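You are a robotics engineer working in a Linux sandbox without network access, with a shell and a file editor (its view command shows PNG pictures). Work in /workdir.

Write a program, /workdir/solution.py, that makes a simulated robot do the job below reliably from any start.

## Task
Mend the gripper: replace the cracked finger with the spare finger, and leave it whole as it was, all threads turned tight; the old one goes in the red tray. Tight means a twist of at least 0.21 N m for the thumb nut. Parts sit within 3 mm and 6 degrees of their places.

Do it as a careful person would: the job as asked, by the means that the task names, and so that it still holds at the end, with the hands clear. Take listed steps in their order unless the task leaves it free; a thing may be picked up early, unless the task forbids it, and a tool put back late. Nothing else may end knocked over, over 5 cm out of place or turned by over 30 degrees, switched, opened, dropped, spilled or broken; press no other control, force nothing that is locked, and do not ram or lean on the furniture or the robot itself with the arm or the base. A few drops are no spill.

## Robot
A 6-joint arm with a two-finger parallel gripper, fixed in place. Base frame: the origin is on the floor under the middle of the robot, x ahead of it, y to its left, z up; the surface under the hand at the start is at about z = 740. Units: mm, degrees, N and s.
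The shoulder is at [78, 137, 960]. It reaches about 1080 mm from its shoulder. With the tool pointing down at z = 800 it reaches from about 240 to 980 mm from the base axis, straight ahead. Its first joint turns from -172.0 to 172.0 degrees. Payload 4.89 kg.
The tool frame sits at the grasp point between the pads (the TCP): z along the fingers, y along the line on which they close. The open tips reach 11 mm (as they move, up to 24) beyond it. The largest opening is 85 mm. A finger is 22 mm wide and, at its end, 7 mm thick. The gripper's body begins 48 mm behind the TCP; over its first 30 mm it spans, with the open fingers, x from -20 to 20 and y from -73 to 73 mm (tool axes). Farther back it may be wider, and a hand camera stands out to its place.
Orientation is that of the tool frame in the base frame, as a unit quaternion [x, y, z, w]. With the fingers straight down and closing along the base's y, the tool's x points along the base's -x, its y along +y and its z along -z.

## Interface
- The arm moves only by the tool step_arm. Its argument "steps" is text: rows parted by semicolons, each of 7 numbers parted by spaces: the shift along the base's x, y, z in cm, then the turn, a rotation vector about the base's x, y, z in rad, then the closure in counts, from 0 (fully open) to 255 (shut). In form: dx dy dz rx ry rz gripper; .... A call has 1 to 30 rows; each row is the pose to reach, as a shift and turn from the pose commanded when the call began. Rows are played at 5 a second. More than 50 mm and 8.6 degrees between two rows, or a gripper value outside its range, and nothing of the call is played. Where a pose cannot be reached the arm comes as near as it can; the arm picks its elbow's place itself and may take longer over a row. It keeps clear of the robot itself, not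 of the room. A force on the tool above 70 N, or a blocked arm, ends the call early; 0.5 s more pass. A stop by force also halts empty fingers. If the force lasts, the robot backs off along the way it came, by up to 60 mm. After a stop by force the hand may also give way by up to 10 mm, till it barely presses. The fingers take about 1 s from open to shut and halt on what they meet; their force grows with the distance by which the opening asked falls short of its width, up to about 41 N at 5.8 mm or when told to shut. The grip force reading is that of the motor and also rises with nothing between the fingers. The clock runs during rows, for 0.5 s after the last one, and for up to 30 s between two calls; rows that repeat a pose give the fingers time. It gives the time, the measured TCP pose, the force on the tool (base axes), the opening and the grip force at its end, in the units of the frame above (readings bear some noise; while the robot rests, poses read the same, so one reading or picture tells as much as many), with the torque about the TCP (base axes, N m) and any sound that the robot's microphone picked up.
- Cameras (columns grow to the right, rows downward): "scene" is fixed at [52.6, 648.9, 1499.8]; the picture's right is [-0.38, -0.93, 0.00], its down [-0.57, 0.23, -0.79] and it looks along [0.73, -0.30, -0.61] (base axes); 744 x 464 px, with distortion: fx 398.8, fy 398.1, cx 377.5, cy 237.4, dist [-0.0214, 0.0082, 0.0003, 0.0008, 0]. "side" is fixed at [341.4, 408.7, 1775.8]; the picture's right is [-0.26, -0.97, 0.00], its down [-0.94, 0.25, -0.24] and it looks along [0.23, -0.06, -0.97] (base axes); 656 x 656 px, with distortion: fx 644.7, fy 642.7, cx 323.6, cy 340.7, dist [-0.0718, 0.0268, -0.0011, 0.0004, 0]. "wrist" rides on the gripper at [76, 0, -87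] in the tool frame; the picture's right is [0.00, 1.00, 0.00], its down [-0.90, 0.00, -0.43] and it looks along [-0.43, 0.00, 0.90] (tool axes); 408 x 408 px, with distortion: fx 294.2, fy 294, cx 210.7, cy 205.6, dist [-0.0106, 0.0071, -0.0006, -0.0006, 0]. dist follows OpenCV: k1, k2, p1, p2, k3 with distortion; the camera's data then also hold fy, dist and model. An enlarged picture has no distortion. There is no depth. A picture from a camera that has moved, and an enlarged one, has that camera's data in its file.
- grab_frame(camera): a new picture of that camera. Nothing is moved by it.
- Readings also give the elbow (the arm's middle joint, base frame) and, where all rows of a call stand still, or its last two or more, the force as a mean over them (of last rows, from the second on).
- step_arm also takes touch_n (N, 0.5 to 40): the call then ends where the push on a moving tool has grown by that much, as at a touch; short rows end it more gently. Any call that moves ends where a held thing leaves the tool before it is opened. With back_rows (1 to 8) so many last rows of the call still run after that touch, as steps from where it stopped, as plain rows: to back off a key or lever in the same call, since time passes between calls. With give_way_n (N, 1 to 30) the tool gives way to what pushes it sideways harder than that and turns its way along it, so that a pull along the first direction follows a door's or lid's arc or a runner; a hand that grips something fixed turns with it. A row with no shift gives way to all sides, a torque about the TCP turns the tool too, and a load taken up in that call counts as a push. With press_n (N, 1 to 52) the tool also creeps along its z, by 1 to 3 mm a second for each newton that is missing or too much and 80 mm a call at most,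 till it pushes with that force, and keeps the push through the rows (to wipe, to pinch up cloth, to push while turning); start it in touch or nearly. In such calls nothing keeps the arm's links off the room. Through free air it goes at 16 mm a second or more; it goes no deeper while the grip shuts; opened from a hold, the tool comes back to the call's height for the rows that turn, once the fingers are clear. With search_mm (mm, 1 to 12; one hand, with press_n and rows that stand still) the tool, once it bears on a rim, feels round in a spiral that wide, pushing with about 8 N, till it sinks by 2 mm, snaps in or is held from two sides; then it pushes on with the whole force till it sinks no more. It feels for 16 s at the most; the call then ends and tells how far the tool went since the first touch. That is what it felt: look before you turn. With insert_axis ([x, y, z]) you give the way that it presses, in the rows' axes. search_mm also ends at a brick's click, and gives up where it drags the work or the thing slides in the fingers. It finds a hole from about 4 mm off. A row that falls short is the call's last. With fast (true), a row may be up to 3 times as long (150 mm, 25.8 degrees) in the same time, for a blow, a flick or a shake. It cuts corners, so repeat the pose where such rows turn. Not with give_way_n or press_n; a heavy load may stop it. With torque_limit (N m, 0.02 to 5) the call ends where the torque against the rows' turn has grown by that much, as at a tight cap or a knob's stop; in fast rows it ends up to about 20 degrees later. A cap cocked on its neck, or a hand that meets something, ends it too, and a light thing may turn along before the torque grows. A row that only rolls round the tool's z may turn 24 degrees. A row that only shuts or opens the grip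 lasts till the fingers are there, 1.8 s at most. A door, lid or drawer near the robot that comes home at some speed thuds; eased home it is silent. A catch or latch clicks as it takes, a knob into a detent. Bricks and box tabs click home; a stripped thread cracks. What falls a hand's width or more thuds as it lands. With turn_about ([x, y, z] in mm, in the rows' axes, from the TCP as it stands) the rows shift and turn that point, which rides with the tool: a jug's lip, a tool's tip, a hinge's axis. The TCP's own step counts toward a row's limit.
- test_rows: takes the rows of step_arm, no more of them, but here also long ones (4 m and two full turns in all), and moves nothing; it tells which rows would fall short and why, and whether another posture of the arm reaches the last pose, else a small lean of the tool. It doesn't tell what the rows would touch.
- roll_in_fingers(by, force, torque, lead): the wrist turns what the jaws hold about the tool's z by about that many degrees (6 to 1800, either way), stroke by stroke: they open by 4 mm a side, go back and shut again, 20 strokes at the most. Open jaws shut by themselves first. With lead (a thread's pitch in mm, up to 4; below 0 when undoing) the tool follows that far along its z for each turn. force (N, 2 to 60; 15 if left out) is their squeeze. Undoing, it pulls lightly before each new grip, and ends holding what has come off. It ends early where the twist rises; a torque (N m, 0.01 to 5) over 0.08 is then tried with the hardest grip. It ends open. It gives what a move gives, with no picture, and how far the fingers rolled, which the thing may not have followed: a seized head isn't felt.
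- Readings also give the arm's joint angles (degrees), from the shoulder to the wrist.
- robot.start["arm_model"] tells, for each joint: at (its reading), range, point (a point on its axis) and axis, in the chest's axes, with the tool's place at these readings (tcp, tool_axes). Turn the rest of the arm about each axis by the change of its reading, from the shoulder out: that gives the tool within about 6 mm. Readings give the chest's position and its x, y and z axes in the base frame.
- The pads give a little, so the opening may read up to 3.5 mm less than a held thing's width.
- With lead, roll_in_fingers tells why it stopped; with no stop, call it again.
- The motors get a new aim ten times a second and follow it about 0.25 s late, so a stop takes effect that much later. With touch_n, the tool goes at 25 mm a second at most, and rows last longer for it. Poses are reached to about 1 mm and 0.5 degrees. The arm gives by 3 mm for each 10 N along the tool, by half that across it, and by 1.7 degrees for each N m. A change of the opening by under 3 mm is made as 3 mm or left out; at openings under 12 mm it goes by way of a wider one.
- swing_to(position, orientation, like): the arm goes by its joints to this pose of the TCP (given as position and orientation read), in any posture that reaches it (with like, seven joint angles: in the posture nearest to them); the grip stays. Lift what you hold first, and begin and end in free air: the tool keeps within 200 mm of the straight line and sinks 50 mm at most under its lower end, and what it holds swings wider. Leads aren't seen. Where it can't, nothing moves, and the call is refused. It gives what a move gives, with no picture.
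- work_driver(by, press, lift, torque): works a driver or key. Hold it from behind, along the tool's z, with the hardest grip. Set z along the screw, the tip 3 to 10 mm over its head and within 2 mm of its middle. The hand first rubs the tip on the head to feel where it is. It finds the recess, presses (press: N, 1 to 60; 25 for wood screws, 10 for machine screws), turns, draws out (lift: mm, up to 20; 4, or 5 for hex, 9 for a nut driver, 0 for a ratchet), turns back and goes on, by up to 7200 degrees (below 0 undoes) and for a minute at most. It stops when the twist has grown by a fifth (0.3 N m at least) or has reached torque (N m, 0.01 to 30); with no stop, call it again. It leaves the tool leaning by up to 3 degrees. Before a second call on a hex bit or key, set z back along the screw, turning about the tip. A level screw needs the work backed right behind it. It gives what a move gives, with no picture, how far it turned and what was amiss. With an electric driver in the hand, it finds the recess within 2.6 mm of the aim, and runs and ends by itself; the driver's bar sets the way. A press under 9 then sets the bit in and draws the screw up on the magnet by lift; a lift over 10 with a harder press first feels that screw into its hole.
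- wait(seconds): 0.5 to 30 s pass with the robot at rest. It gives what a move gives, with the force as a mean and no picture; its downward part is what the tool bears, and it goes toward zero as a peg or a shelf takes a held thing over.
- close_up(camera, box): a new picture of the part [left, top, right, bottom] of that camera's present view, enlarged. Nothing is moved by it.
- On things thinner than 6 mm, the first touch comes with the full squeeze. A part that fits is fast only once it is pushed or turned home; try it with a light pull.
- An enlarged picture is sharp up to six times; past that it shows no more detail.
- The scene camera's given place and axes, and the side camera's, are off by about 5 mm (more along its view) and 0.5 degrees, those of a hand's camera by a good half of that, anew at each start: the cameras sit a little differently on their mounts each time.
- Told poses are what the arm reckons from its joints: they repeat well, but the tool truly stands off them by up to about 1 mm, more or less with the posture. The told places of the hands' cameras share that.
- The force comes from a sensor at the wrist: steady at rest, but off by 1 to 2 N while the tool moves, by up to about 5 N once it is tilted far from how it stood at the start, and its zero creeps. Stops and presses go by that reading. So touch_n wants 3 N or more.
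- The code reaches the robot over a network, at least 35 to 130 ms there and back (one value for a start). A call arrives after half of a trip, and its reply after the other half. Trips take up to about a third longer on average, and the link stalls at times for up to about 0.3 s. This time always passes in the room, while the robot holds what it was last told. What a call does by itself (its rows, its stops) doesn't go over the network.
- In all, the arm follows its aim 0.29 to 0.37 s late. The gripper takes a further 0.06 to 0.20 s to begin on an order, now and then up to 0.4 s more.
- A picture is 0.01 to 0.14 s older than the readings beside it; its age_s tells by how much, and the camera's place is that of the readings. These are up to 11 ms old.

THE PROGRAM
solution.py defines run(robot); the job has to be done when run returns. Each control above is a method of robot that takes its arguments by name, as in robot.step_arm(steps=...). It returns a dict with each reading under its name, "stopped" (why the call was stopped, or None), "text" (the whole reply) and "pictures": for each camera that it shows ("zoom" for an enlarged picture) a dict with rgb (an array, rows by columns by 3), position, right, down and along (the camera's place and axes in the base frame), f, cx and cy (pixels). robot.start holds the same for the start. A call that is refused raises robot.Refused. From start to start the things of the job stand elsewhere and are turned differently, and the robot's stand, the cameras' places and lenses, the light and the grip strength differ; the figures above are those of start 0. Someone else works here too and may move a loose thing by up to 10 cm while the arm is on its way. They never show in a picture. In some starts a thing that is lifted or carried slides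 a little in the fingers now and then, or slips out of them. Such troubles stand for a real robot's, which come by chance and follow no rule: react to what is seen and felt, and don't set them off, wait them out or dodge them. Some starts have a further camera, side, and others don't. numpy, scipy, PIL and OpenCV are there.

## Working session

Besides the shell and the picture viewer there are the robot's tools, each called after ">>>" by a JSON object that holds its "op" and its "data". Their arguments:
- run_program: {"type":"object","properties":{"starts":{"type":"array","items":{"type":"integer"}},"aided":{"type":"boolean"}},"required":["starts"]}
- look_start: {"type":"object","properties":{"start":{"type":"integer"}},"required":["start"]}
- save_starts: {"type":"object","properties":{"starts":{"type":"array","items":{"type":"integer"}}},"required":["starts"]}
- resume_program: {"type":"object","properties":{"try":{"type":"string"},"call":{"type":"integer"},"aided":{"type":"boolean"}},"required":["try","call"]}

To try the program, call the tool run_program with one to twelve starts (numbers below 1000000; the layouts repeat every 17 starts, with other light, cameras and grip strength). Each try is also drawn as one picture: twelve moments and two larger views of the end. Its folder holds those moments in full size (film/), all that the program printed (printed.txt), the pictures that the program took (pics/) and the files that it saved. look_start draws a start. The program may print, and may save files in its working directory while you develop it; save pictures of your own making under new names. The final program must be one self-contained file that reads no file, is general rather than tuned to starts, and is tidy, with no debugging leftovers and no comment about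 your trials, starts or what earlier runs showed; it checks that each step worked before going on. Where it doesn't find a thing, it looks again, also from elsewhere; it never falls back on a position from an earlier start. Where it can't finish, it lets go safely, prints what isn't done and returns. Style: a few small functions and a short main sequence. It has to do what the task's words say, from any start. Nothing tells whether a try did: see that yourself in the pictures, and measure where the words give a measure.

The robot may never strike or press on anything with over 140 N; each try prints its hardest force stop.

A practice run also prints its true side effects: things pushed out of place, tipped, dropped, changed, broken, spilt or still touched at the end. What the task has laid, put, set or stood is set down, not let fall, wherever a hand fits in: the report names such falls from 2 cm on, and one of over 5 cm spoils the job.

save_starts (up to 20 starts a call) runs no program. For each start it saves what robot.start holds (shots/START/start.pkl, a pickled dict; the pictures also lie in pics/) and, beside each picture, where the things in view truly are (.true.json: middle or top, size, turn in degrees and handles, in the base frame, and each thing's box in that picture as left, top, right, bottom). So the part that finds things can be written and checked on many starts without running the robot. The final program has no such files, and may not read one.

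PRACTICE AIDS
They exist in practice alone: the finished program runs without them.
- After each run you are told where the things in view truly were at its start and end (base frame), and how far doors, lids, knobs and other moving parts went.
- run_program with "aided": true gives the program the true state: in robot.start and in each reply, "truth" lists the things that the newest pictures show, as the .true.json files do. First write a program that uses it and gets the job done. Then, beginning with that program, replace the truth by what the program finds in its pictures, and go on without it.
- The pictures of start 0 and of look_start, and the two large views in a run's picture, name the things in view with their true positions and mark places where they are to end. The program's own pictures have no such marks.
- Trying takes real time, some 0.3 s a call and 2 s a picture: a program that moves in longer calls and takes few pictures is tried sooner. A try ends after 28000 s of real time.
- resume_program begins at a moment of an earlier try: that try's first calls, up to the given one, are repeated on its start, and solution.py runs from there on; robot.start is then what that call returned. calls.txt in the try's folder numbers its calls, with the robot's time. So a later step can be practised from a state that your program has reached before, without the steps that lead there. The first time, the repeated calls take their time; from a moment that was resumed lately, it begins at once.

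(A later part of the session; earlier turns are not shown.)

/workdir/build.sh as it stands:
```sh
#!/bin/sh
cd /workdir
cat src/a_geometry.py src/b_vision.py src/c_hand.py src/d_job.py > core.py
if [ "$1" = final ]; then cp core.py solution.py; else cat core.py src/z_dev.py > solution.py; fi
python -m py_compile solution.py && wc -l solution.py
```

```bash
cd /workdir && cat src/d_job.py src/z_dev.py
```

```text
# ---------------------------------------------------------------- finding the way round the bench

def above(pose, height):
    """The tool pointing down at that height over a pose, closing along its y."""
    return pose @ at(z=height) @ DOWN


def find_rail(hand):
    """Find the rail, work in its frame from now on, and return the cracked finger's place along it."""
    def as_told(picture):
        return View(picture, inv(hand.origin) @ camera_of(picture))

    views = [as_told(picture) for picture in hand.robot.start["pictures"].values()]
    for bearing in (0, 40, -40, 80, -80, 120, -120, None):
        score, rail, slot = max((spot_rail(view, hand.shoulder) for view in views), key=lambda found: found[0])
        for _ in range(2):
            if score > 2.8:
                hand.swing(above(rail @ at(0, -50, 0, 90), 350))
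                view = hand.look()
                score, rail, slot = spot_rail(view, hand.shoulder)
                if score > 4.1:
                    hand.work_in(rail)
                    return slot
        if bearing is not None:
            hand.swing(above(at(yaw=bearing) @ at(560), 350))
            views = [hand.look(), as_told(hand.robot.grab_frame(camera="scene")["pictures"]["scene"])]
    raise Trouble("the gripper's rail was not found")


def calibrate(hand):
    """Look at both nuts from several sides to fix the rail's frame and the camera's seat on the hand."""
    views, rail, mount = [hand.look()], np.eye(4), np.eye(4)
    rail, _ = fit(BOTH_NUTS, brass, at(z=NUT_SEAT), views, (5, 5, 0, 0, 0, 2), reaches=(10, 7, 5, 3))
    for stud, yaw, height in ((1, 90, 140), (1, 0, 85), (1, 180, 85), (0, 180, 85), (0, 0, 85), (0, 90, 140)):
        nut = rail @ at(STUDS[stud], yaw=yaw)
        hand.travel(above(nut, height))
        views.append(hand.look(point=apply(nut, (0, 0, 12))))
        rail, mount = fit(BOTH_NUTS, brass, rail, views, (4, 4, 0, 0, 0, 1), (2, 2, 2, 0.3, 0.3, 0.3))
    for view in views:
        view.camera = view.camera @ mount
    if np.median([view.agreement(BOTH_NUTS, brass, rail) for view in views]) < 0.6:
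        raise Trouble("the thumb nuts could not be measured")
    hand.mount = hand.mount @ mount
    hand.work_in(rail @ at(z=-NUT_SEAT))


def close_look(hand, part, point):
    return hand.look(part, None if part is PLATE else point)


def look_round(hand, part, place, wide=False):
    """Views of a place from three sides."""
    views = []
    for yaw in (180 - hand.facing, 90, hand.facing):
        if wide:
            hand.travel(above(at(place[0], np.clip(place[1], -220, 50), 0, yaw) @ at(-60), 270))
        else:
            hand.travel(above(at(place[0], np.clip(place[1], -330, 50), 0, yaw), CLEAR))
        views.append(hand.look(part) if wide else close_look(hand, part, place))
    return views


def survey(hand, part, place):
    """Wide views of the table round that place. The trays that they show are noted."""
    hand.move(85)
    views = look_round(hand, part, place, wide=True)
    for tray in (RED_TRAY, GREEN_TRAY):
        mask = np.any([view.mask(tray.tone, GRID) & view.mask(tray.tone, GRID + (0, 0, 20)) for view in views], axis=0)
        for patch in patches(GRID, cv2.morphologyEx(mask.astype(np.uint8), cv2.MORPH_CLOSE, np.ones((25, 25))), 2000):
            pose, length, width = bounds(patch)
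            if abs(length - 130) < 12 and abs(width - 110) < 12:
                hand.places[tray] = pose
    return views


def vantages(near):
    """Places from which to search the table, the nearest first."""
    places = [(x, y) for x in (-270, 0, 270) for y in (0, -220)]
    return [near[:2]] + sorted(places, key=lambda place: norm(np.subtract(place, near[:2])))


def balance_white(hand):
    hand.travel(above(at(0, -230, 0, 90), 270))
    view = hand.look()
    front = GRID[view.shows(GRID) & (GRID[..., 1] < LANE)]
    hand.gain = TABLE_COLOUR / np.median(view.colours(view.pixels(front[None, ::7]))[0], axis=0)


def find_parking(hand):
    """Choose a free place on the table for each part."""
    views = survey(hand, None, (0, -200))
    taken = (GRID[..., 1] > LANE) | ~np.any([view.mask(bare, GRID) for view in views], axis=0)
    plate = np.any([view.mask(dark, GRID) for view in views], axis=0) & (GRID[..., 1] < LANE) & (GRID[..., 1] > -350)
    for part, size, wish in ((PLATE, (450, 100), (0, -260)), (SPARE, (130, 90), (0, -150)),
                             (NUTS[0], (80, 80), (-110, -165)), (NUTS[1], (80, 80), (110, -165))):
        blocked = cv2.medianBlur((taken & ~plate if part is PLATE else taken).astype(np.uint8), 5)
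        clutter = cv2.boxFilter(blocked, cv2.CV_32F, (size[0] // 2, size[1] // 2), normalize=False)
        place = GRID.reshape(-1, 3)[np.argmin(2 * clutter + norm(GRID[..., :2] - wish, axis=2))]
        taken |= (abs(GRID - place)[..., :2] < np.divide(size, 2) - 15).all(-1)
        hand.parking[part] = at(*place, hand.facing)
    hand.parking.update({finger: hand.parking[SPARE] for finger in hand.seats if finger.shape is SPARE.shape})


# ---------------------------------------------------------------- finding the parts

def middle_of(part, pose):
    return apply(pose, (0, 0, part.middle))


def inspect(hand, part, guesses):
    """Look at a part from three sides. Returns its pose, or None if it isn't near any of the guesses."""
    return best_fit(part, guesses, look_round(hand, part, middle_of(part, guesses[0])), (8, 8, 8, 5, 5, 10))


def search(hand, part, near):
    """Look all over the table and the rail for a part, however it lies."""
    for place in vantages(near):
        found = clouds(part, survey(hand, part, place), place)
        for cloud in sorted(found, key=lambda cloud: norm(cloud.mean(0) - near)):
            pose = inspect(hand, part, guesses_for(part, cloud) + [hand.seats[part]])
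            if pose is not None:
                return pose
    raise Trouble(f"the {part.name} was not found")


def locate(hand, part):
    """The part's pose. One that is not held in place by the rail is looked at anew."""
    pose = hand.places.pop(part, None)
    if pose is None:
        return search(hand, part, hand.last_place)
    if pose[2, 3] > FINGER_SEAT - 5:
        return pose
    grip = choose_grip(hand, part, pose)
    hand.move(grip.width + GAPE)
    hand.travel(at(z=70) @ grip.tool)
    seen = best_fit(part, [pose], [close_look(hand, part, middle_of(part, pose))], (6, 6, 1, 0, 0, 10))
    return search(hand, part, pose[:3, 3]) if seen is None else seen


def find_tray(hand):
    """The red tray's pose, and where the cracked finger is if it lies in there."""
    last = hand.places.pop(RED_TRAY, at(-230))
    for place in vantages(last[:3, 3]):
        views = survey(hand, CRACKED, place)
        if RED_TRAY in hand.places:
            tray = hand.places[RED_TRAY]
            spots = [apply(inv(tray), cloud.mean(0)) for cloud in clouds(CRACKED, views, tray[:3, 3])]
            return tray, [tray @ at(x, y, TRAY_FLOOR) for x, y, z in spots if abs(x) < 53 and abs(y) < 43 and z < 45]
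    raise Trouble("the red tray was not found")


# ---------------------------------------------------------------- choosing grips

# stance: a frame at the part's middle whose z is about upward; plain: whether it is the grip for the part's next move
Grip = namedtuple("Grip", "tool width stance plain")


def room_for(hand, part, points):
    return (hand.surroundings(part) + LEAFLET).distance(points).min()


def strain(hand, tool):
    """How much the wrist's roll counts against that pose of the tool."""
    return abs(wrap(yaw_of(tool @ DOWN) - hand.facing)) / 100 if abs(hand.posture(tool)[1]) < 160 else np.inf


def tray_place(hand, tray):
    """Where the cracked finger can stand in the tray, clear of its walls and with room for the hand."""
    held = inv(above(at(), 38))
    points = np.vstack([hand_shape(32).points[::3], apply(held, CRACKED.shape.points[::8])])

    def merit(pose):
        tool = at(z=-40) @ hand.within_reach(at(z=40) @ pose @ inv(held))
        return (min(room_for(hand, CRACKED, apply(tool, points)), 14) - strain(hand, tool)
                - norm(pose[:2, 3] - tray[:2, 3]) / 5 - tilt_of(tool @ DOWN) / 2)

    return max((tray @ at(x, y, TRAY_FLOOR, yaw) for x in range(-32, 33, 8) for y in range(-24, 25, 8)
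                for yaw in range(0, 360, 30)), key=merit)


def stands(part, pose):
    return tilt_of(pose) < (90 if part is PLATE else UPRIGHT)


def stance_of(hand, part, pose):
    """The frame from which grips are reckoned. The top of a fallen nut or finger points against its x."""
    if stands(part, pose) or part is PLATE:
        return pose @ at(z=part.middle) @ pitched(0 if stands(part, pose) else 180)
    yaw = np.degrees(np.arctan2(-pose[1, 2], -pose[0, 2])) if tilt_of(pose) < 160 else hand.facing
    return at(*middle_of(part, pose), yaw)


def off_the_floor(tool, width, floor):
    return at(z=max(floor + 3 - hand_shape(width).bottom(tool), 0)) @ tool


def grip_on(part, pose, spot, span=40, rise=0):
    """The tool's pose to grip what lies within that span of the spot, along its y, and the width between the pads."""
    tool = above(spot, 11)
    points = apply(inv(tool) @ pose, part.shape.points)
    points = points[(abs(points[:, :2]) < (11, span)).all(1) & (points[:, 2] < 23)]
    width = round(np.ptp(points[:, 1]))
    return at(z=rise) @ off_the_floor(tool, width, part.shape.bottom(pose)), width


def grips(hand, part, pose):
    """The ways to grip the part, each with what counts against it."""
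    stance, level = stance_of(hand, part, pose), stands(part, pose) or part is PLATE
    spins = range(0, 360, 30 if part in NUTS and not 30 < tilt_of(pose) < 150 else 90)
    leans, sides, rises = (0, -30, 30, -50, 50), [(0, 40)], (0, 4, 8, 13)
    if part is PLATE:       # it can also be taken by a flange alone, or by the bar beside a window
        flange, span = (22.4, 1.5) if stands(part, pose) else (16.2, 7.7)
        spins, sides, rises = (0, 180), sides + [(flange, span), (-flange, span)], (0, 4)
    for spin, lean, slide, (side, span), rise in product(spins, leans, part.slides, sides, rises):
        turned = stance @ at(yaw=spin)
        spot = turned @ at(slide, side) @ pitched(lean)
        tool, width = grip_on(part, pose, spot, span, rise)
        x, _, z = apply(inv(tool), spot[:3, 3])
        missed = any(norm(tool - other) < 12 and norm(turn_of(inv(tool) @ other)) < 25 for other in hand.missed)
        catches = width > 50 and not slide      # a pad would get between the horns of a finger
        if abs(x) < 9 and z < 25 and not (missed or catches):
            plain = not (slide or side or rise) and ((spin, lean) == (0, -30) if not level
                                                     else not lean and (part in NUTS or spin % 180 == 0))
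            cost = abs(lean) / 10 + abs(slide) / max(part.slides) * 4 + abs(side) / 4 + rise / 2 - 10 * plain
            yield cost + strain(hand, tool), Grip(tool, width, turned if level else stance, plain)


def choose_grip(hand, part, pose):
    """The simplest grip that leaves the hand room to come down and close, or else the one that leaves it most."""
    def room(grip):
        wide = np.vstack([apply(grip.tool @ at(z=-back), hand_shape(grip.width + GAPE).points) for back in (0, 22, 45)])
        shut = apply(grip.tool, hand_shape(grip.width + 2).points)
        return min(room_for(hand, part, np.vstack([wide, shut])), part.shape.placed(pose).distance(wide).min() + 2)

    choices = [grip for cost, grip in sorted(grips(hand, part, pose), key=lambda rated: rated[0]) if cost < np.inf]
    return next((grip for grip in choices if room(grip) > 3.5), None) or max(choices, key=room)


# ---------------------------------------------------------------- handling the parts

def grasp(hand, part, pose, tool, width):
    """Come down over the part at that pose and close on it."""
    hover = tool @ at(z=-45)
    high = hand.within_reach(at(z=max(CLEAR - hover[2, 3], 0)) @ hover)
    hand.move(width + GAPE)
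    if hand.travel(high):
        hand.align(high)
        hand.move(hand.within_reach(hover), hand.within_reach(tool), step=6, touch_n=8)
    if norm(hand.pose[:3, 3] - tool[:3, 3]) < 3:
        hand.move(width - 10, hand.aim)
        if -3.7 < hand.reading["gripper_width"] - width < 2.3:
            hand.part, hand.held, hand.missed = part, inv(hand.aim) @ pose, []
            return
    hand.missed.append(tool)
    hand.move(width + GAPE, hand.aim, hand.aim @ at(z=-45), step=15)
    raise Setback(f"the {part.name} could not be gripped")


def release(hand, opening):
    hand.move(opening, hand.aim, at(z=45) @ hand.aim, step=15)


def lower(hand, goal, force):
    """Lower the held part toward the goal till it touches. Returns how far short it stops."""
    tool = hand.within_reach(goal @ inv(hand.held))
    hand.align(at(z=hand.aim[2, 3] - tool[2, 3]) @ tool)
    if hand.holding:
        hand.move(at(z=-8) @ tool, step=2.5, touch_n=force)
    if not hand.holding:
        raise Setback(f"the {hand.part.name} slipped out of the fingers")
    return hand.pose[2, 3] - tool[2, 3]


def set_down(hand, goal):
    hand.carry(goal)
    lower(hand, goal, 5)
    release(hand, hand.reading["gripper_width"] + GAPE + 3)
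    if tilt_of(goal) < UPRIGHT:
        hand.places[hand.part] = goal


def turn_over(hand, pose):
    """Turn the parked plate over by one end. Once the other is back on the table, it pivots between the pads."""
    place = hand.parking[PLATE] @ at(yaw=180 * hand.attempt)       # the arm may reach only one of the ends
    spot = place @ at(186, 0, 12)
    tool, width = grip_on(PLATE, pose, spot @ pitched(45))
    grasp(hand, PLATE, pose, tool, width)
    stops = []
    for angle in range(1, 179, 3):
        motion = place @ at(np.interp(angle, (0, 105), (-200, 200))) @ pitched(-angle) @ at(200) @ inv(place)
        motion = at(z=np.interp(angle, (0, 20, 90, 105), (0, 8, 8, 0)) - PLATE.shape.bottom(motion @ pose)) @ motion
        stops.append(motion @ spot @ pitched(np.interp(angle, (105, 180), (0, 135))) @ inv(spot) @ tool)
    if not hand.move(*stops):
        raise Setback("the keeper plate could not be turned over")
    release(hand, width + GAPE)


def turn_up(hand, part, pose, grip):
    """Bring a fallen or hemmed-in part to a free place; with a plain grip, turn it by up to a quarter toward upright."""
    def laid(turn):
        goal = hand.parking[PLATE if part is PLATE else SPARE] @ pitched(turn) @ inv(grip.stance) @ pose
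        return at(z=-part.shape.bottom(goal)) @ goal

    goal = laid(min(tilt_of(pose), 90) if grip.plain and part is not PLATE else 0)
    grasp(hand, part, pose, pose @ inv(goal) @ off_the_floor(goal @ inv(pose) @ grip.tool, grip.width, 0), grip.width)
    x, y, z = middle_of(part, pose)
    if abs(x) < 225 and abs(y) < 45 and z < 36:
        hand.move(at(0, np.copysign(55, y) - y, 3) @ hand.aim, step=8)      # out from under the rail
    hand.carry(laid(0))
    set_down(hand, goal)
    hand.places.pop(part, None)
    hand.last_place = goal[:3, 3]
    if part is PLATE and not stands(part, goal):
        turn_over(hand, goal)


def allow_for_slide(hand):
    """See whether the held part has slid in the fingers, and if so by how much."""
    part, tool = hand.part, hand.pose
    guesses = [tool @ at(x, 0, z) @ hand.held for x, z in ((0, 0), (0, 5), (0, 10), (-7, 0), (7, 0))]
    pose = best_fit(part, guesses, [close_look(hand, part, middle_of(part, guesses[0]))], (2.5, 0.6, 2.5, 0.5, 0.5, 0.5))
    if pose is not None and norm(pose[:3, 3] - guesses[0][:3, 3]) > 3:
        hand.held = inv(tool) @ pose


def insert(hand, seat, force):
    """Put the held part into a seat that fits it closely."""
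    for offset in ((0, 0), (1.2, 0), (-1.2, 0), (0, 1), (0, -1)):
        hand.carry(seat)
        if hand.part.tone is not blue:      # the jaws hide too much of a finger
            allow_for_slide(hand)
        if lower(hand, seat @ at(*offset), force) < 3.5:
            return
    raise Setback(f"the {hand.part.name} does not go into its place")


def is_seated(hand, part):
    hand.places.pop(part, None)
    pose = inspect(hand, part, [hand.seats[part]])
    if pose is None:
        return False
    hand.places[part], miss = pose, inv(hand.seats[part]) @ pose
    return norm(miss[:2, 3]) < 2.6 and miss[2, 3] < 2 and norm(turn_of(miss)) < 5


# ---------------------------------------------------------------- the threads

def regrip(hand, axis, angle):
    """The stops to let go of the nut, turn the hand to that angle about its axis and grip again."""
    here = yaw_of(inv(axis) @ hand.aim @ DOWN)
    return 40, above(axis @ at(yaw=here), 0), *[above(axis @ at(yaw=angle), 0)] * 2, 19


def unscrew(hand, nut, pose):
    """Turn the nut at that pose off its stud and end up holding it."""
    grasp(hand, nut, pose, above(pose, NUT_HOLD), 29)
    for stroke in range(32):
        axis = pose @ at(z=NUT_HOLD + min(stroke * LEAD, NUT_SEAT + THREAD - pose[2, 3]))
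        end = above(axis @ at(yaw=SWING), LEAD)
        whole = hand.move(*regrip(hand, axis, -SWING), end, at(z=3) @ end)
        if whole and not hand.holding:
            raise Setback(f"the {nut.name} slipped out of the fingers")
        if hand.pose[2, 3] > end[2, 3] + 2 and hand.move(at(z=15) @ end, step=4, touch_n=8) and hand.holding:
            return
    release(hand, 40)
    raise Trouble(f"the {nut.name} does not come off")


def tighten(hand, axis):
    """Turn the nut on by one stroke at most, in small steps. Returns whether that made it tight."""
    hand.move(40, hand.aim)
    slack = hand.twist
    hand.move(*regrip(hand, axis, SWING))
    for angle in range(SWING - 4, -SWING, -4):
        hand.move(*[above(axis @ at(yaw=angle), 0)] * 2)
        if hand.twist > slack + TIGHT:
            return True
    return False


def run_down(hand, seat):
    """Run the held nut, which rests on the stud's tip, down its thread. Returns whether it got tight."""
    hand.move(seat @ at(z=THREAD - 1, yaw=-SWING) @ inv(hand.held), turn_step=8)
    for stroke in range(32):
        axis = seat @ at(z=NUT_HOLD + max(THREAD - stroke * LEAD, 0))
        hand.move(*regrip(hand, axis, SWING))
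        if not hand.holding:
            return False
        free = hand.move(above(axis @ at(yaw=-SWING), -1), turn_step=23 if stroke < 15 else 8, torque_limit=0.12)
        if not free and tighten(hand, axis):
            return True
    return False


# ---------------------------------------------------------------- the steps of the job

def get_ready(hand):
    """Find the gripper, the spare finger and room to work."""
    slot = find_rail(hand)
    calibrate(hand)
    hand.places = {nut: at(x, 0, NUT_SEAT, hand.facing) for nut, x in zip(NUTS, STUDS)}
    for number, x in enumerate(SLOTS, 1):
        finger = CRACKED if x == slot else SPARE._replace(name=f"finger no. {number}")
        hand.places[finger] = at(x, 0, FINGER_SEAT, hand.facing)
    hand.places[PLATE] = at(0, 0, PLATE_SEAT, hand.facing)
    hand.seats = {**hand.places, SPARE: hand.places[CRACKED]}
    hand.places.update(dict.fromkeys(STAND, at()))
    balance_white(hand)
    find_parking(hand)
    hand.places[SPARE] = search(hand, SPARE, np.array([270, 0, 0]))


def fetch(hand, part):
    """Find a part, stand it up if it has fallen over, and take it; by another grip after each miss."""
    for _ in range(7):
        pose = locate(hand, part)
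        for stud in STUDS * (part in NUTS):
            if norm(pose[:3, 3] - (stud, 0, NUT_SEAT + THREAD / 2)) < 7:
                return unscrew(hand, part, at(stud, 0, pose[2, 3], hand.facing))
        grip = choose_grip(hand, part, pose)
        if grip.plain and stands(part, pose):
            return grasp(hand, part, grip.stance @ at(z=-part.middle), grip.tool, grip.width)
        turn_up(hand, part, pose, grip)
    raise Trouble(f"the {part.name} does not stand up")


def take_off(hand, part):
    """Take a nut or the plate off the rail and put it down on the table."""
    fetch(hand, part)
    set_down(hand, hand.parking[part])


def discard(hand, part):
    """Put the cracked finger into the red tray."""
    for placed in (False, True):
        tray, inside = find_tray(hand)
        if inside:
            hand.places.setdefault(part, inside[0])
            return
        if not placed:
            goal = tray_place(hand, tray)
            fetch(hand, part)
            set_down(hand, goal)
    raise Setback(f"the {part.name} is not in the red tray")


def put_on(hand, part):
    """Put a finger or the plate into its seat on the rail."""
    fetch(hand, part)
    insert(hand, hand.seats[part], 9)
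    release(hand, hand.reading["gripper_width"] + GAPE + 3)
    if not is_seated(hand, part):
        raise Setback(f"the {part.name} does not sit in its place")


def refit(hand, plate):
    """See that all five fingers sit in the rail, and put the plate back over them."""
    if plate not in hand.places or hand.places[plate][2, 3] > FINGER_SEAT:
        take_off(hand, plate)
    for finger in hand.seats:
        if finger.tone is blue and not is_seated(hand, finger):
            put_on(hand, finger)
    put_on(hand, plate)


def screw_on(hand, nut):
    """Put a nut on its stud and turn it tight."""
    fetch(hand, nut)
    insert(hand, hand.seats[nut] @ at(z=THREAD), 5)
    tight = run_down(hand, hand.seats[nut])
    release(hand, 40)
    if not (is_seated(hand, nut) and tight):
        raise Setback(f"the {nut.name} is not tight on its seat")


def put_down(hand):
    if hand.holding:
        set_down(hand, hand.parking[hand.part])


def insist(hand, step, part):
    """Do a step. After a setback, put down what is held and try again."""
    for hand.attempt in range(7):
        try:
            if hand.attempt:
                put_down(hand)
                find_parking(hand)
            return step(hand, part)
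        except Setback as setback:
            print(f"Setback: {setback}.")
            hand.last_place = hand.pose[:3, 3]
    raise Trouble("it went wrong too often")


def run(robot):
    hand = Hand(robot)
    steps = [(take_off, NUTS[0]), (take_off, NUTS[1]), (take_off, PLATE), (discard, CRACKED),
             (put_on, SPARE), (refit, PLATE), (screw_on, NUTS[0]), (screw_on, NUTS[1])]
    try:
        get_ready(hand)
        while steps:
            insist(hand, *steps[0])
            del steps[0]
        print("The gripper is mended.")
    except (Trouble, robot.Refused) as trouble:
        undone = ", ".join(f"{step.__name__.replace('_', ' ')} the {part.name}" for step, part in steps)
        print(f"Stopped: {trouble}. Not done: {undone}.")
    with suppress(Trouble, robot.Refused):
        put_down(hand)
        hand.move(hand.within_reach(at(z=max(250 - hand.aim[2, 3], 0)) @ hand.aim))


# ---- development logger (not part of the final program)
from builtins import print as _print
import pickle as _pk, time as _tm, traceback as _tb, sys as _sys
np.set_printoptions(precision=2, suppress=True, linewidth=220)
_LOG = open('log.txt', 'w'); _VIEWS = []; _T0 = _tm.time(); _H = [None]; _CALLS = []; _REPLAY = None
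def _log(*a):
    _print(*a, file=_LOG); _LOG.flush()
def _p(T):
    return 'None' if T is None else '[%.2f %.2f %.2f | yaw %.2f zx %.2f zy %.2f]' % (*T[:3, 3], yaw_of(T), np.degrees(np.arcsin(T[0, 2])), np.degrees(np.arcsin(T[1, 2])))
def _who(n=2):
    f = _sys._getframe(n); names = []
    while f and len(names) < 3:
        if not f.f_code.co_name.startswith(('_', '<')): names.append(f.f_code.co_name)
        f = f.f_back
    return '/'.join(reversed(names))
class _Robot:
    def __init__(s, r): s.r = r; s.n = 0; s.Refused = r.Refused; s.truth = None; s.old = []; s.start = r.start
    def replay(s, path, n):
        calls = _pk.load(open(path, 'rb')); s.start = calls[0]; s.old = calls[1:n + 1]
    def __getattr__(s, k):
        def _call(**kw):
            s.n += 1
            h = _H[0]
            if s.n <= len(s.old):
                ok, r = s.old[s.n - 1]; assert ok == k, (s.n, ok, k)
            else: r = getattr(s.r, k)(**kw)
            _CALLS.append((k, r))
            if k == 'step_arm':
                T = inv(h.origin) @ frame(r['position'], Rotation.from_quat(r['orientation']).as_rotvec(degrees=True))
                extra = [l for l in r['text'].split('\n') if any(w in l for w in ('sound', 'heard', 'short', 'thud', 'click'))]
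                _log('%d t%.0f %s r%d %s %s F%s M%s w%.1f g%.0f %s %s' % (s.n, r['time_s'], _who(), kw['steps'].count(';') + 1, {a: b for a, b in kw.items() if a != 'steps'} or '', _p(T @ DOWN), r['ft_force'], r['moment'], r['gripper_width'], r['grasp_force'], 'STOP ' + str(r['stopped']) if r['stopped'] else '', extra or ''))
            elif k == 'swing_to': _log('%d swing_to' % s.n, r['joint angles'], r['stopped'])
            elif 'pictures' in r:
                t = r.get('truth'); s.truth = t['things'] if isinstance(t, dict) else t
                pic = list(r['pictures'].values())[0]
                _VIEWS.append(dict(n=s.n, who=_who(), pic={a: b for a, b in pic.items() if a != 'rgb'}, origin=h.origin, mount=h.mount, tool=h.pose, width=h.reading['gripper_width'], truth=s.truth, gain=h.gain, places={p.name: q for p, q in h.places.items()}))
                cv2.imwrite('x_%03d.png' % s.n, pic['rgb'][:, :, ::-1])
                _log('%d %s %s' % (s.n, k, _who()))
            return r
        return _call
_init = Hand.__init__
def _hand_init(s, robot):
    _H[0] = s; _init(s, robot)
Hand.__init__ = _hand_init
def _truth(name, near):
    h = _H[0]; out = []
    for t in h.robot.truth or []:
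        if t['name'] in name:
            c = apply(inv(h.origin), t['centre']); out.append((norm(c - near), 'truth centre %s yaw %.0f tilt %s z %s' % (c, wrap(t['yaw'] - yaw_of(h.origin)), t['tilt'], np.subtract(t['foot_top_z'], TABLE))))
    return min(out)[1] if out else ''
_best_fit = best_fit
def best_fit(part, guesses, views, slack, *a, **k):
    t = _tm.time(); pose = _best_fit(part, guesses, views, slack, *a, **k)
    _VIEWS[-1].setdefault('fits', []).append(dict(part=part.name, guesses=guesses, slack=slack, pose=pose, views=len(views)))
    _log('    fit %s %s tilt %.0f agree %s (%.1fs) %s' % (part.name, _p(pose), -1 if pose is None else tilt_of(pose), np.array([view.agreement(part.shape, part.tone, guesses[0] if pose is None else pose) for view in views]), _tm.time() - t, _truth(part.name, guesses[0][:3, 3])))
    return pose
def _traced(name):
    f = globals()[name]
    def _g(*a, **k):
        _log('>> %s %s real %.0f' % (name, [x.name if hasattr(x, 'name') else _p(x) if getattr(x, 'shape', 0) == (4, 4) else 'plain %s w%d %s' % (x.plain, x.width, _p(x.tool @ DOWN)) if isinstance(x, Grip) else '' for x in a[1:]], _tm.time() - _T0))
        r = f(*a, **k)
        _log('<< %s %s' % (name, _p(_H[0].held @ DOWN) if name in ('allow_for_slide', 'grasp') else _p(r) if isinstance(r, np.ndarray) and r.shape == (4, 4) else (_p(r[0]), [_p(q) for q in r[1]]) if name == 'find_tray' else r))
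        if name == 'find_parking': _log('   ', [_p(q) for q in _H[0].parking.values()])
        if name == 'search': _log('    trays', [_p(_H[0].places.get(t)) for t in (RED_TRAY, GREEN_TRAY)])
        if name == 'calibrate': _log('   origin', _p(_H[0].origin), 'mount', _H[0].mount[:3, 3], turn_of(_H[0].mount))
        return r
    _g.__name__ = name; globals()[name] = _g
for _n in 'find_rail calibrate find_parking find_tray turn_over tray_place search grasp turn_up allow_for_slide lower is_seated take_off discard put_on refit screw_on run_down tighten'.split():
    if _n in globals(): _traced(_n)
def print(*a):
    _log('!!', *a); _print(*a)
def _restore(r, d, n, lost):
    """State of an earlier try at call n, for resume_program."""
    now = r.start; r.start = _pk.load(open('/workdir/runs/%s/calls.pkl' % d, 'rb'))[0]
    v = [v for v in _pk.load(open('/workdir/runs/%s/views.pkl' % d, 'rb')) if v['n'] <= n][-1]
    h = Hand(r); h.reading = now; h.work_in(inv(h.origin) @ v['origin']); h.aim = h.pose; h.opening = now['gripper_width']
    h.mount, h.gain = v['mount'], v['gain']
    known = {p.name: p for p in (*NUTS, PLATE, SPARE, CRACKED, RED_TRAY, GREEN_TRAY, *STAND)}
    h.places = {known.get(k, SPARE._replace(name=k)): q for k, q in v['places'].items()}
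    h.places.update(dict.fromkeys(STAND, at()))
    h.seats = {nut: at(x, 0, NUT_SEAT, h.facing) for nut, x in zip(NUTS, STUDS)}
    h.seats.update({PLATE: at(0, 0, PLATE_SEAT, h.facing), CRACKED: at(65, 0, FINGER_SEAT, h.facing), SPARE: at(65, 0, FINGER_SEAT, h.facing)})
    h.seats.update({p: at(round(q[0, 3] / 65) * 65, 0, FINGER_SEAT, h.facing) for p, q in h.places.items() if p.name.startswith('finger')})
    h.places.pop(lost, None); h.last_place = h.pose[:3, 3]
    return h
_run = run
def run(robot):
    r = _Robot(robot)
    if _REPLAY: r.replay(*_REPLAY)
    try:
        _run(r)
        if '_after' in globals(): _after(_H[0])
    except Exception: _log(_tb.format_exc()); _print(_tb.format_exc()[-200:])
    finally:
        _pk.dump(_VIEWS, open('views.pkl', 'wb')); _pk.dump([r.start] + _CALLS, open('calls.pkl', 'wb')); print('calls', r.n, 'sim', _H[0].reading['time_s'], 'real %.0f' % (_tm.time() - _T0))
```

```bash
cd /workdir && ./build.sh && cat x_drop2.py >> solution.py && python -m py_compile solution.py && tail -5 solution.py
```

```text
1220 solution.py
                insist(hand, discard, CRACKED); insist(hand, put_on, SPARE)
            elif k: insist(hand, refit if part is PLATE else put_on, part)
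            _ARMED.append(1); insist(hand, take_off, part); done += 1
    except Trouble as t: _print('stopped:', t)
    _print('recovered', done, 'of', len(_PLAN))
```

>>> {"op": "run_program", "data": {"starts": [0,6,11,13,5,8], "aided": true}}

```text
start 0: the program ran to its end; ended at 1925 s after 746 calls; force stops 0; side effects: none; picture: runs/028_start0/film.png
truly, at the start (base frame, mm): blue finger middle [640.0, 480.0, 820.0], turned -90.0 degrees; blue finger middle [640.0, 415.0, 820.0], turned -90.0 degrees; blue finger middle [640.0, 350.0, 820.0], turned -90.0 degrees; spare finger middle [589.0, 42.0, 772.0], turned -125.0 degrees; blue finger middle [640.0, 220.0, 820.0], turned -90.0 degrees; keeper plate middle [640.0, 350.0, 809.0], turned -90.0 degrees; thumb nut middle [640.0, 528.0, 815.0], turned -90.0 degrees; thumb nut middle [640.0, 172.0, 815.0], turned -90.0 degrees; cracked finger middle [640.0, 285.0, 820.0], turned -90.0 degrees; red tray top [636.0, 627.0, 744.0], turned -152.0 degrees; green tray middle [589.0, 42.0, 750.0], turned -125.0 degrees
truly, at the end (base frame, mm): blue finger middle [640.0, 480.0, 820.0], turned -90.0 degrees; blue finger middle [640.0, 415.0, 820.0], turned -90.0 degrees; blue finger middle [640.0, 350.0, 820.0], turned -90.0 degrees; spare finger middle [460.0, 350.0, 768.0], turned -91.0 degrees; blue finger middle [640.0, 220.0, 820.0], turned -90.0 degrees; keeper plate middle [380.0, 350.0, 747.0], turned -90.0 degrees; thumb nut middle [474.0, 461.0, 749.0], turned -68.0 degrees; thumb nut middle [474.0, 240.0, 749.0], turned -68.0 degrees; cracked finger middle [636.0, 627.0, 772.0], turned -93.0 degrees; red tray top [636.0, 627.0, 744.0], turned -152.0 degrees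; red tray middle [636.0, 627.0, 750.0], turned -152.0 degrees; green tray middle [589.0, 42.0, 750.0], turned -125.0 degrees; leaflet middle [831.0, 328.0, 873.0], turned -90.0 degrees
recovered 5 of 5

start 6: the program ran to its end; ended at 1608 s after 619 calls; force stops 0; side effects: none; picture: runs/028_start6/film.png
truly, at the start (base frame, mm): blue finger middle [640.0, 530.0, 820.0], turned -90.0 degrees; blue finger middle [640.0, 465.0, 820.0], turned -90.0 degrees; blue finger middle [640.0, 400.0, 820.0], turned -90.0 degrees; spare finger middle [539.0, 232.0, 772.0], turned -111.0 degrees; blue finger middle [640.0, 270.0, 820.0], turned -90.0 degrees; keeper plate middle [640.0, 400.0, 809.0], turned -90.0 degrees; thumb nut middle [640.0, 578.0, 815.0], turned -90.0 degrees; thumb nut middle [640.0, 222.0, 815.0], turned -90.0 degrees; cracked finger middle [640.0, 335.0, 820.0], turned -90.0 degrees; red tray top [663.0, 656.0, 744.0], turned 75.0 degrees
truly, at the end (base frame, mm): blue finger middle [640.0, 530.0, 820.0], turned -90.0 degrees; blue finger middle [640.0, 465.0, 820.0], turned -90.0 degrees; blue finger middle [640.0, 400.0, 820.0], turned -90.0 degrees; spare finger middle [489.0, 590.0, 768.0], turned -90.0 degrees; blue finger middle [640.0, 270.0, 820.0], turned -90.0 degrees; keeper plate middle [379.0, 399.0, 747.0], turned -90.0 degrees; thumb nut middle [474.0, 509.0, 749.0], turned -69.0 degrees; thumb nut middle [455.0, 308.0, 749.0], turned -69.0 degrees; cracked finger middle [663.0, 656.0, 772.0], turned -75.0 degrees; red tray top [663.0, 656.0, 744.0], turned 75.0 degrees; red tray middle [663.0, 656.0, 750.0], turned 75.0 degrees; green tray middle [539.0, 232.0, 750.0], turned -111.0 degrees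; leaflet middle [879.0, 425.0, 873.0], turned -94.0 degrees
recovered 5 of 5

start 11: the program ran to its end; ended at 1897 s after 739 calls; force stops 0; side effects: none; picture: runs/028_start11/film.png
truly, at the start (base frame, mm): blue finger middle [640.0, 380.0, 820.0], turned -90.0 degrees; blue finger middle [640.0, 315.0, 820.0], turned -90.0 degrees; blue finger middle [640.0, 250.0, 820.0], turned -90.0 degrees; spare finger middle [770.0, -58.0, 772.0], turned -61.0 degrees; blue finger middle [640.0, 120.0, 820.0], turned -90.0 degrees; keeper plate middle [640.0, 250.0, 809.0], turned -90.0 degrees; thumb nut middle [640.0, 428.0, 815.0], turned -90.0 degrees; thumb nut middle [640.0, 72.0, 815.0], turned -90.0 degrees; cracked finger middle [640.0, 185.0, 820.0], turned -90.0 degrees; red tray top [602.0, 467.0, 744.0], turned 67.0 degrees; leaflet middle [858.0, 322.0, 873.0], turned -91.0 degrees; green tray middle [770.0, -58.0, 750.0], turned -61.0 degrees; red tray middle [602.0, 467.0, 750.0], turned 67.0 degrees
truly, at the end (base frame, mm): blue finger middle [640.0, 380.0, 820.0], turned -90.0 degrees; blue finger middle [640.0, 315.0, 820.0], turned -90.0 degrees; blue finger middle [640.0, 250.0, 820.0], turned -90.0 degrees; spare finger middle [490.0, 251.0, 768.0], turned -90.0 degrees; blue finger middle [640.0, 120.0, 820.0], turned -90.0 degrees; keeper plate middle [380.0, 250.0, 747.0], turned -90.0 degrees; thumb nut middle [474.0, 361.0, 749.0], turned -68.0 degrees; thumb nut middle [473.0, 140.0, 749.0], turned -69.0 degrees; cracked finger middle [587.0, 473.0, 772.0], turned 156.0 degrees; red tray top [602.0, 467.0, 744.0], turned 67.0 degrees; red tray middle [602.0, 467.0, 750.0], turned 67.0 degrees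; leaflet middle [858.0, 322.0, 873.0], turned -91.0 degrees; green tray middle [770.0, -58.0, 750.0], turned -61.0 degrees
recovered 5 of 5

start 13: the program ran to its end; ended at 1955 s after 751 calls; force stops 0; side effects: none; picture: runs/028_start13/film.png
truly, at the start (base frame, mm): blue finger middle [380.0, -640.0, 820.0], turned 180.0 degrees; blue finger middle [315.0, -640.0, 820.0], turned 180.0 degrees; blue finger middle [250.0, -640.0, 820.0], turned 180.0 degrees; spare finger middle [48.0, -515.0, 772.0], turned -149.0 degrees; blue finger middle [120.0, -640.0, 820.0], turned 180.0 degrees; keeper plate middle [250.0, -640.0, 809.0], turned 180.0 degrees; thumb nut middle [428.0, -640.0, 815.0], turned -180.0 degrees; thumb nut middle [72.0, -640.0, 815.0], turned -180.0 degrees; cracked finger middle [185.0, -640.0, 820.0], turned 180.0 degrees; red tray top [464.0, -625.0, 744.0], turned 144.0 degrees
truly, at the end (base frame, mm): blue finger middle [380.0, -640.0, 820.0], turned 180.0 degrees; blue finger middle [315.0, -640.0, 820.0], turned 180.0 degrees; blue finger middle [250.0, -640.0, 820.0], turned 180.0 degrees; spare finger middle [251.0, -490.0, 768.0], turned 180.0 degrees; blue finger middle [120.0, -640.0, 820.0], turned 180.0 degrees; keeper plate middle [251.0, -380.0, 747.0], turned -180.0 degrees; thumb nut middle [360.0, -474.0, 749.0], turned -158.0 degrees; thumb nut middle [157.0, -465.0, 749.0], turned -158.0 degrees; cracked finger middle [488.0, -633.0, 772.0], turned -6.0 degrees; red tray top [464.0, -625.0, 744.0], turned 144.0 degrees; green tray middle [48.0, -515.0, 750.0], turned -149.0 degrees; red tray middle [464.0, -625.0, 750.0], turned 144.0 degrees; leaflet middle [225.0, -916.0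, 873.0], turned -170.0 degrees
recovered 5 of 5

start 5: the program ran to its end; ended at 1593 s after 593 calls; force stops 0; side effects: none; picture: runs/028_start5/film.png
truly, at the start (base frame, mm): blue finger middle [740.0, 530.0, 820.0], turned -90.0 degrees; blue finger middle [740.0, 465.0, 820.0], turned -90.0 degrees; blue finger middle [740.0, 400.0, 820.0], turned -90.0 degrees; spare finger middle [666.0, 113.0, 772.0], turned -85.0 degrees; blue finger middle [740.0, 270.0, 820.0], turned -90.0 degrees; keeper plate middle [740.0, 400.0, 809.0], turned -90.0 degrees; thumb nut middle [740.0, 578.0, 815.0], turned -90.0 degrees; thumb nut middle [740.0, 222.0, 815.0], turned -90.0 degrees; cracked finger middle [740.0, 335.0, 820.0], turned -90.0 degrees; red tray top [765.0, 635.0, 744.0], turned 156.0 degrees; green tray middle [666.0, 113.0, 750.0], turned -85.0 degrees
truly, at the end (base frame, mm): blue finger middle [740.0, 530.0, 820.0], turned -90.0 degrees; blue finger middle [740.0, 465.0, 820.0], turned -90.0 degrees; blue finger middle [740.0, 400.0, 820.0], turned -90.0 degrees; spare finger middle [666.0, 113.0, 772.0], turned -85.0 degrees; blue finger middle [740.0, 270.0, 820.0], turned -90.0 degrees; keeper plate middle [480.0, 400.0, 747.0], turned -90.0 degrees; thumb nut middle [575.0, 510.0, 749.0], turned -69.0 degrees; thumb nut middle [574.0, 291.0, 749.0], turned -69.0 degrees; cracked finger middle [705.0, 242.0, 759.0], turned 122.0 degrees; red tray top [765.0, 635.0, 744.0], turned 156.0 degrees; red tray middle [765.0, 635.0, 750.0], turned 156.0 degrees; leaflet middle [1004.0, 413.0, 873.0], turned -81.0 degrees; green tray middle [666.0, 113.0, 750.0], turned -85.0 degrees
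stopped: the cracked finger was not found
recovered 1 of 5

start 8: the program ran to its end; ended at 1261 s after 480 calls; force stops 0; side effects: none; picture: runs/028_start8/film.png
truly, at the start (base frame, mm): blue finger middle [792.0, -466.0, 820.0], turned -135.0 degrees; blue finger middle [746.0, -512.0, 820.0], turned -135.0 degrees; blue finger middle [700.0, -558.0, 820.0], turned -135.0 degrees; spare finger middle [529.0, -766.0, 772.0], turned -109.0 degrees; blue finger middle [608.0, -650.0, 820.0], turned -135.0 degrees; keeper plate middle [700.0, -558.0, 809.0], turned -135.0 degrees; thumb nut middle [826.0, -432.0, 815.0], turned -135.0 degrees; thumb nut middle [574.0, -684.0, 815.0], turned -135.0 degrees; cracked finger middle [654.0, -604.0, 820.0], turned -135.0 degrees; red tray top [847.0, -406.0, 744.0], turned 63.0 degrees
truly, at the end (base frame, mm): blue finger middle [792.0, -466.0, 820.0], turned -135.0 degrees; blue finger middle [746.0, -512.0, 820.0], turned -135.0 degrees; blue finger middle [700.0, -558.0, 820.0], turned -135.0 degrees; spare finger middle [529.0, -766.0, 772.0], turned -109.0 degrees; blue finger middle [608.0, -650.0, 820.0], turned -135.0 degrees; keeper plate middle [516.0, -374.0, 747.0], turned -135.0 degrees; thumb nut middle [660.0, -364.0, 749.0], turned -113.0 degrees; thumb nut middle [505.0, -518.0, 749.0], turned -114.0 degrees; cracked finger middle [622.0, -589.0, 776.0], turned -161.0 degrees; red tray top [847.0, -406.0, 744.0], turned 63.0 degrees; red tray middle [847.0, -406.0, 750.0], turned 63.0 degrees
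stopped: the cracked finger was not found
recovered 2 of 5
```

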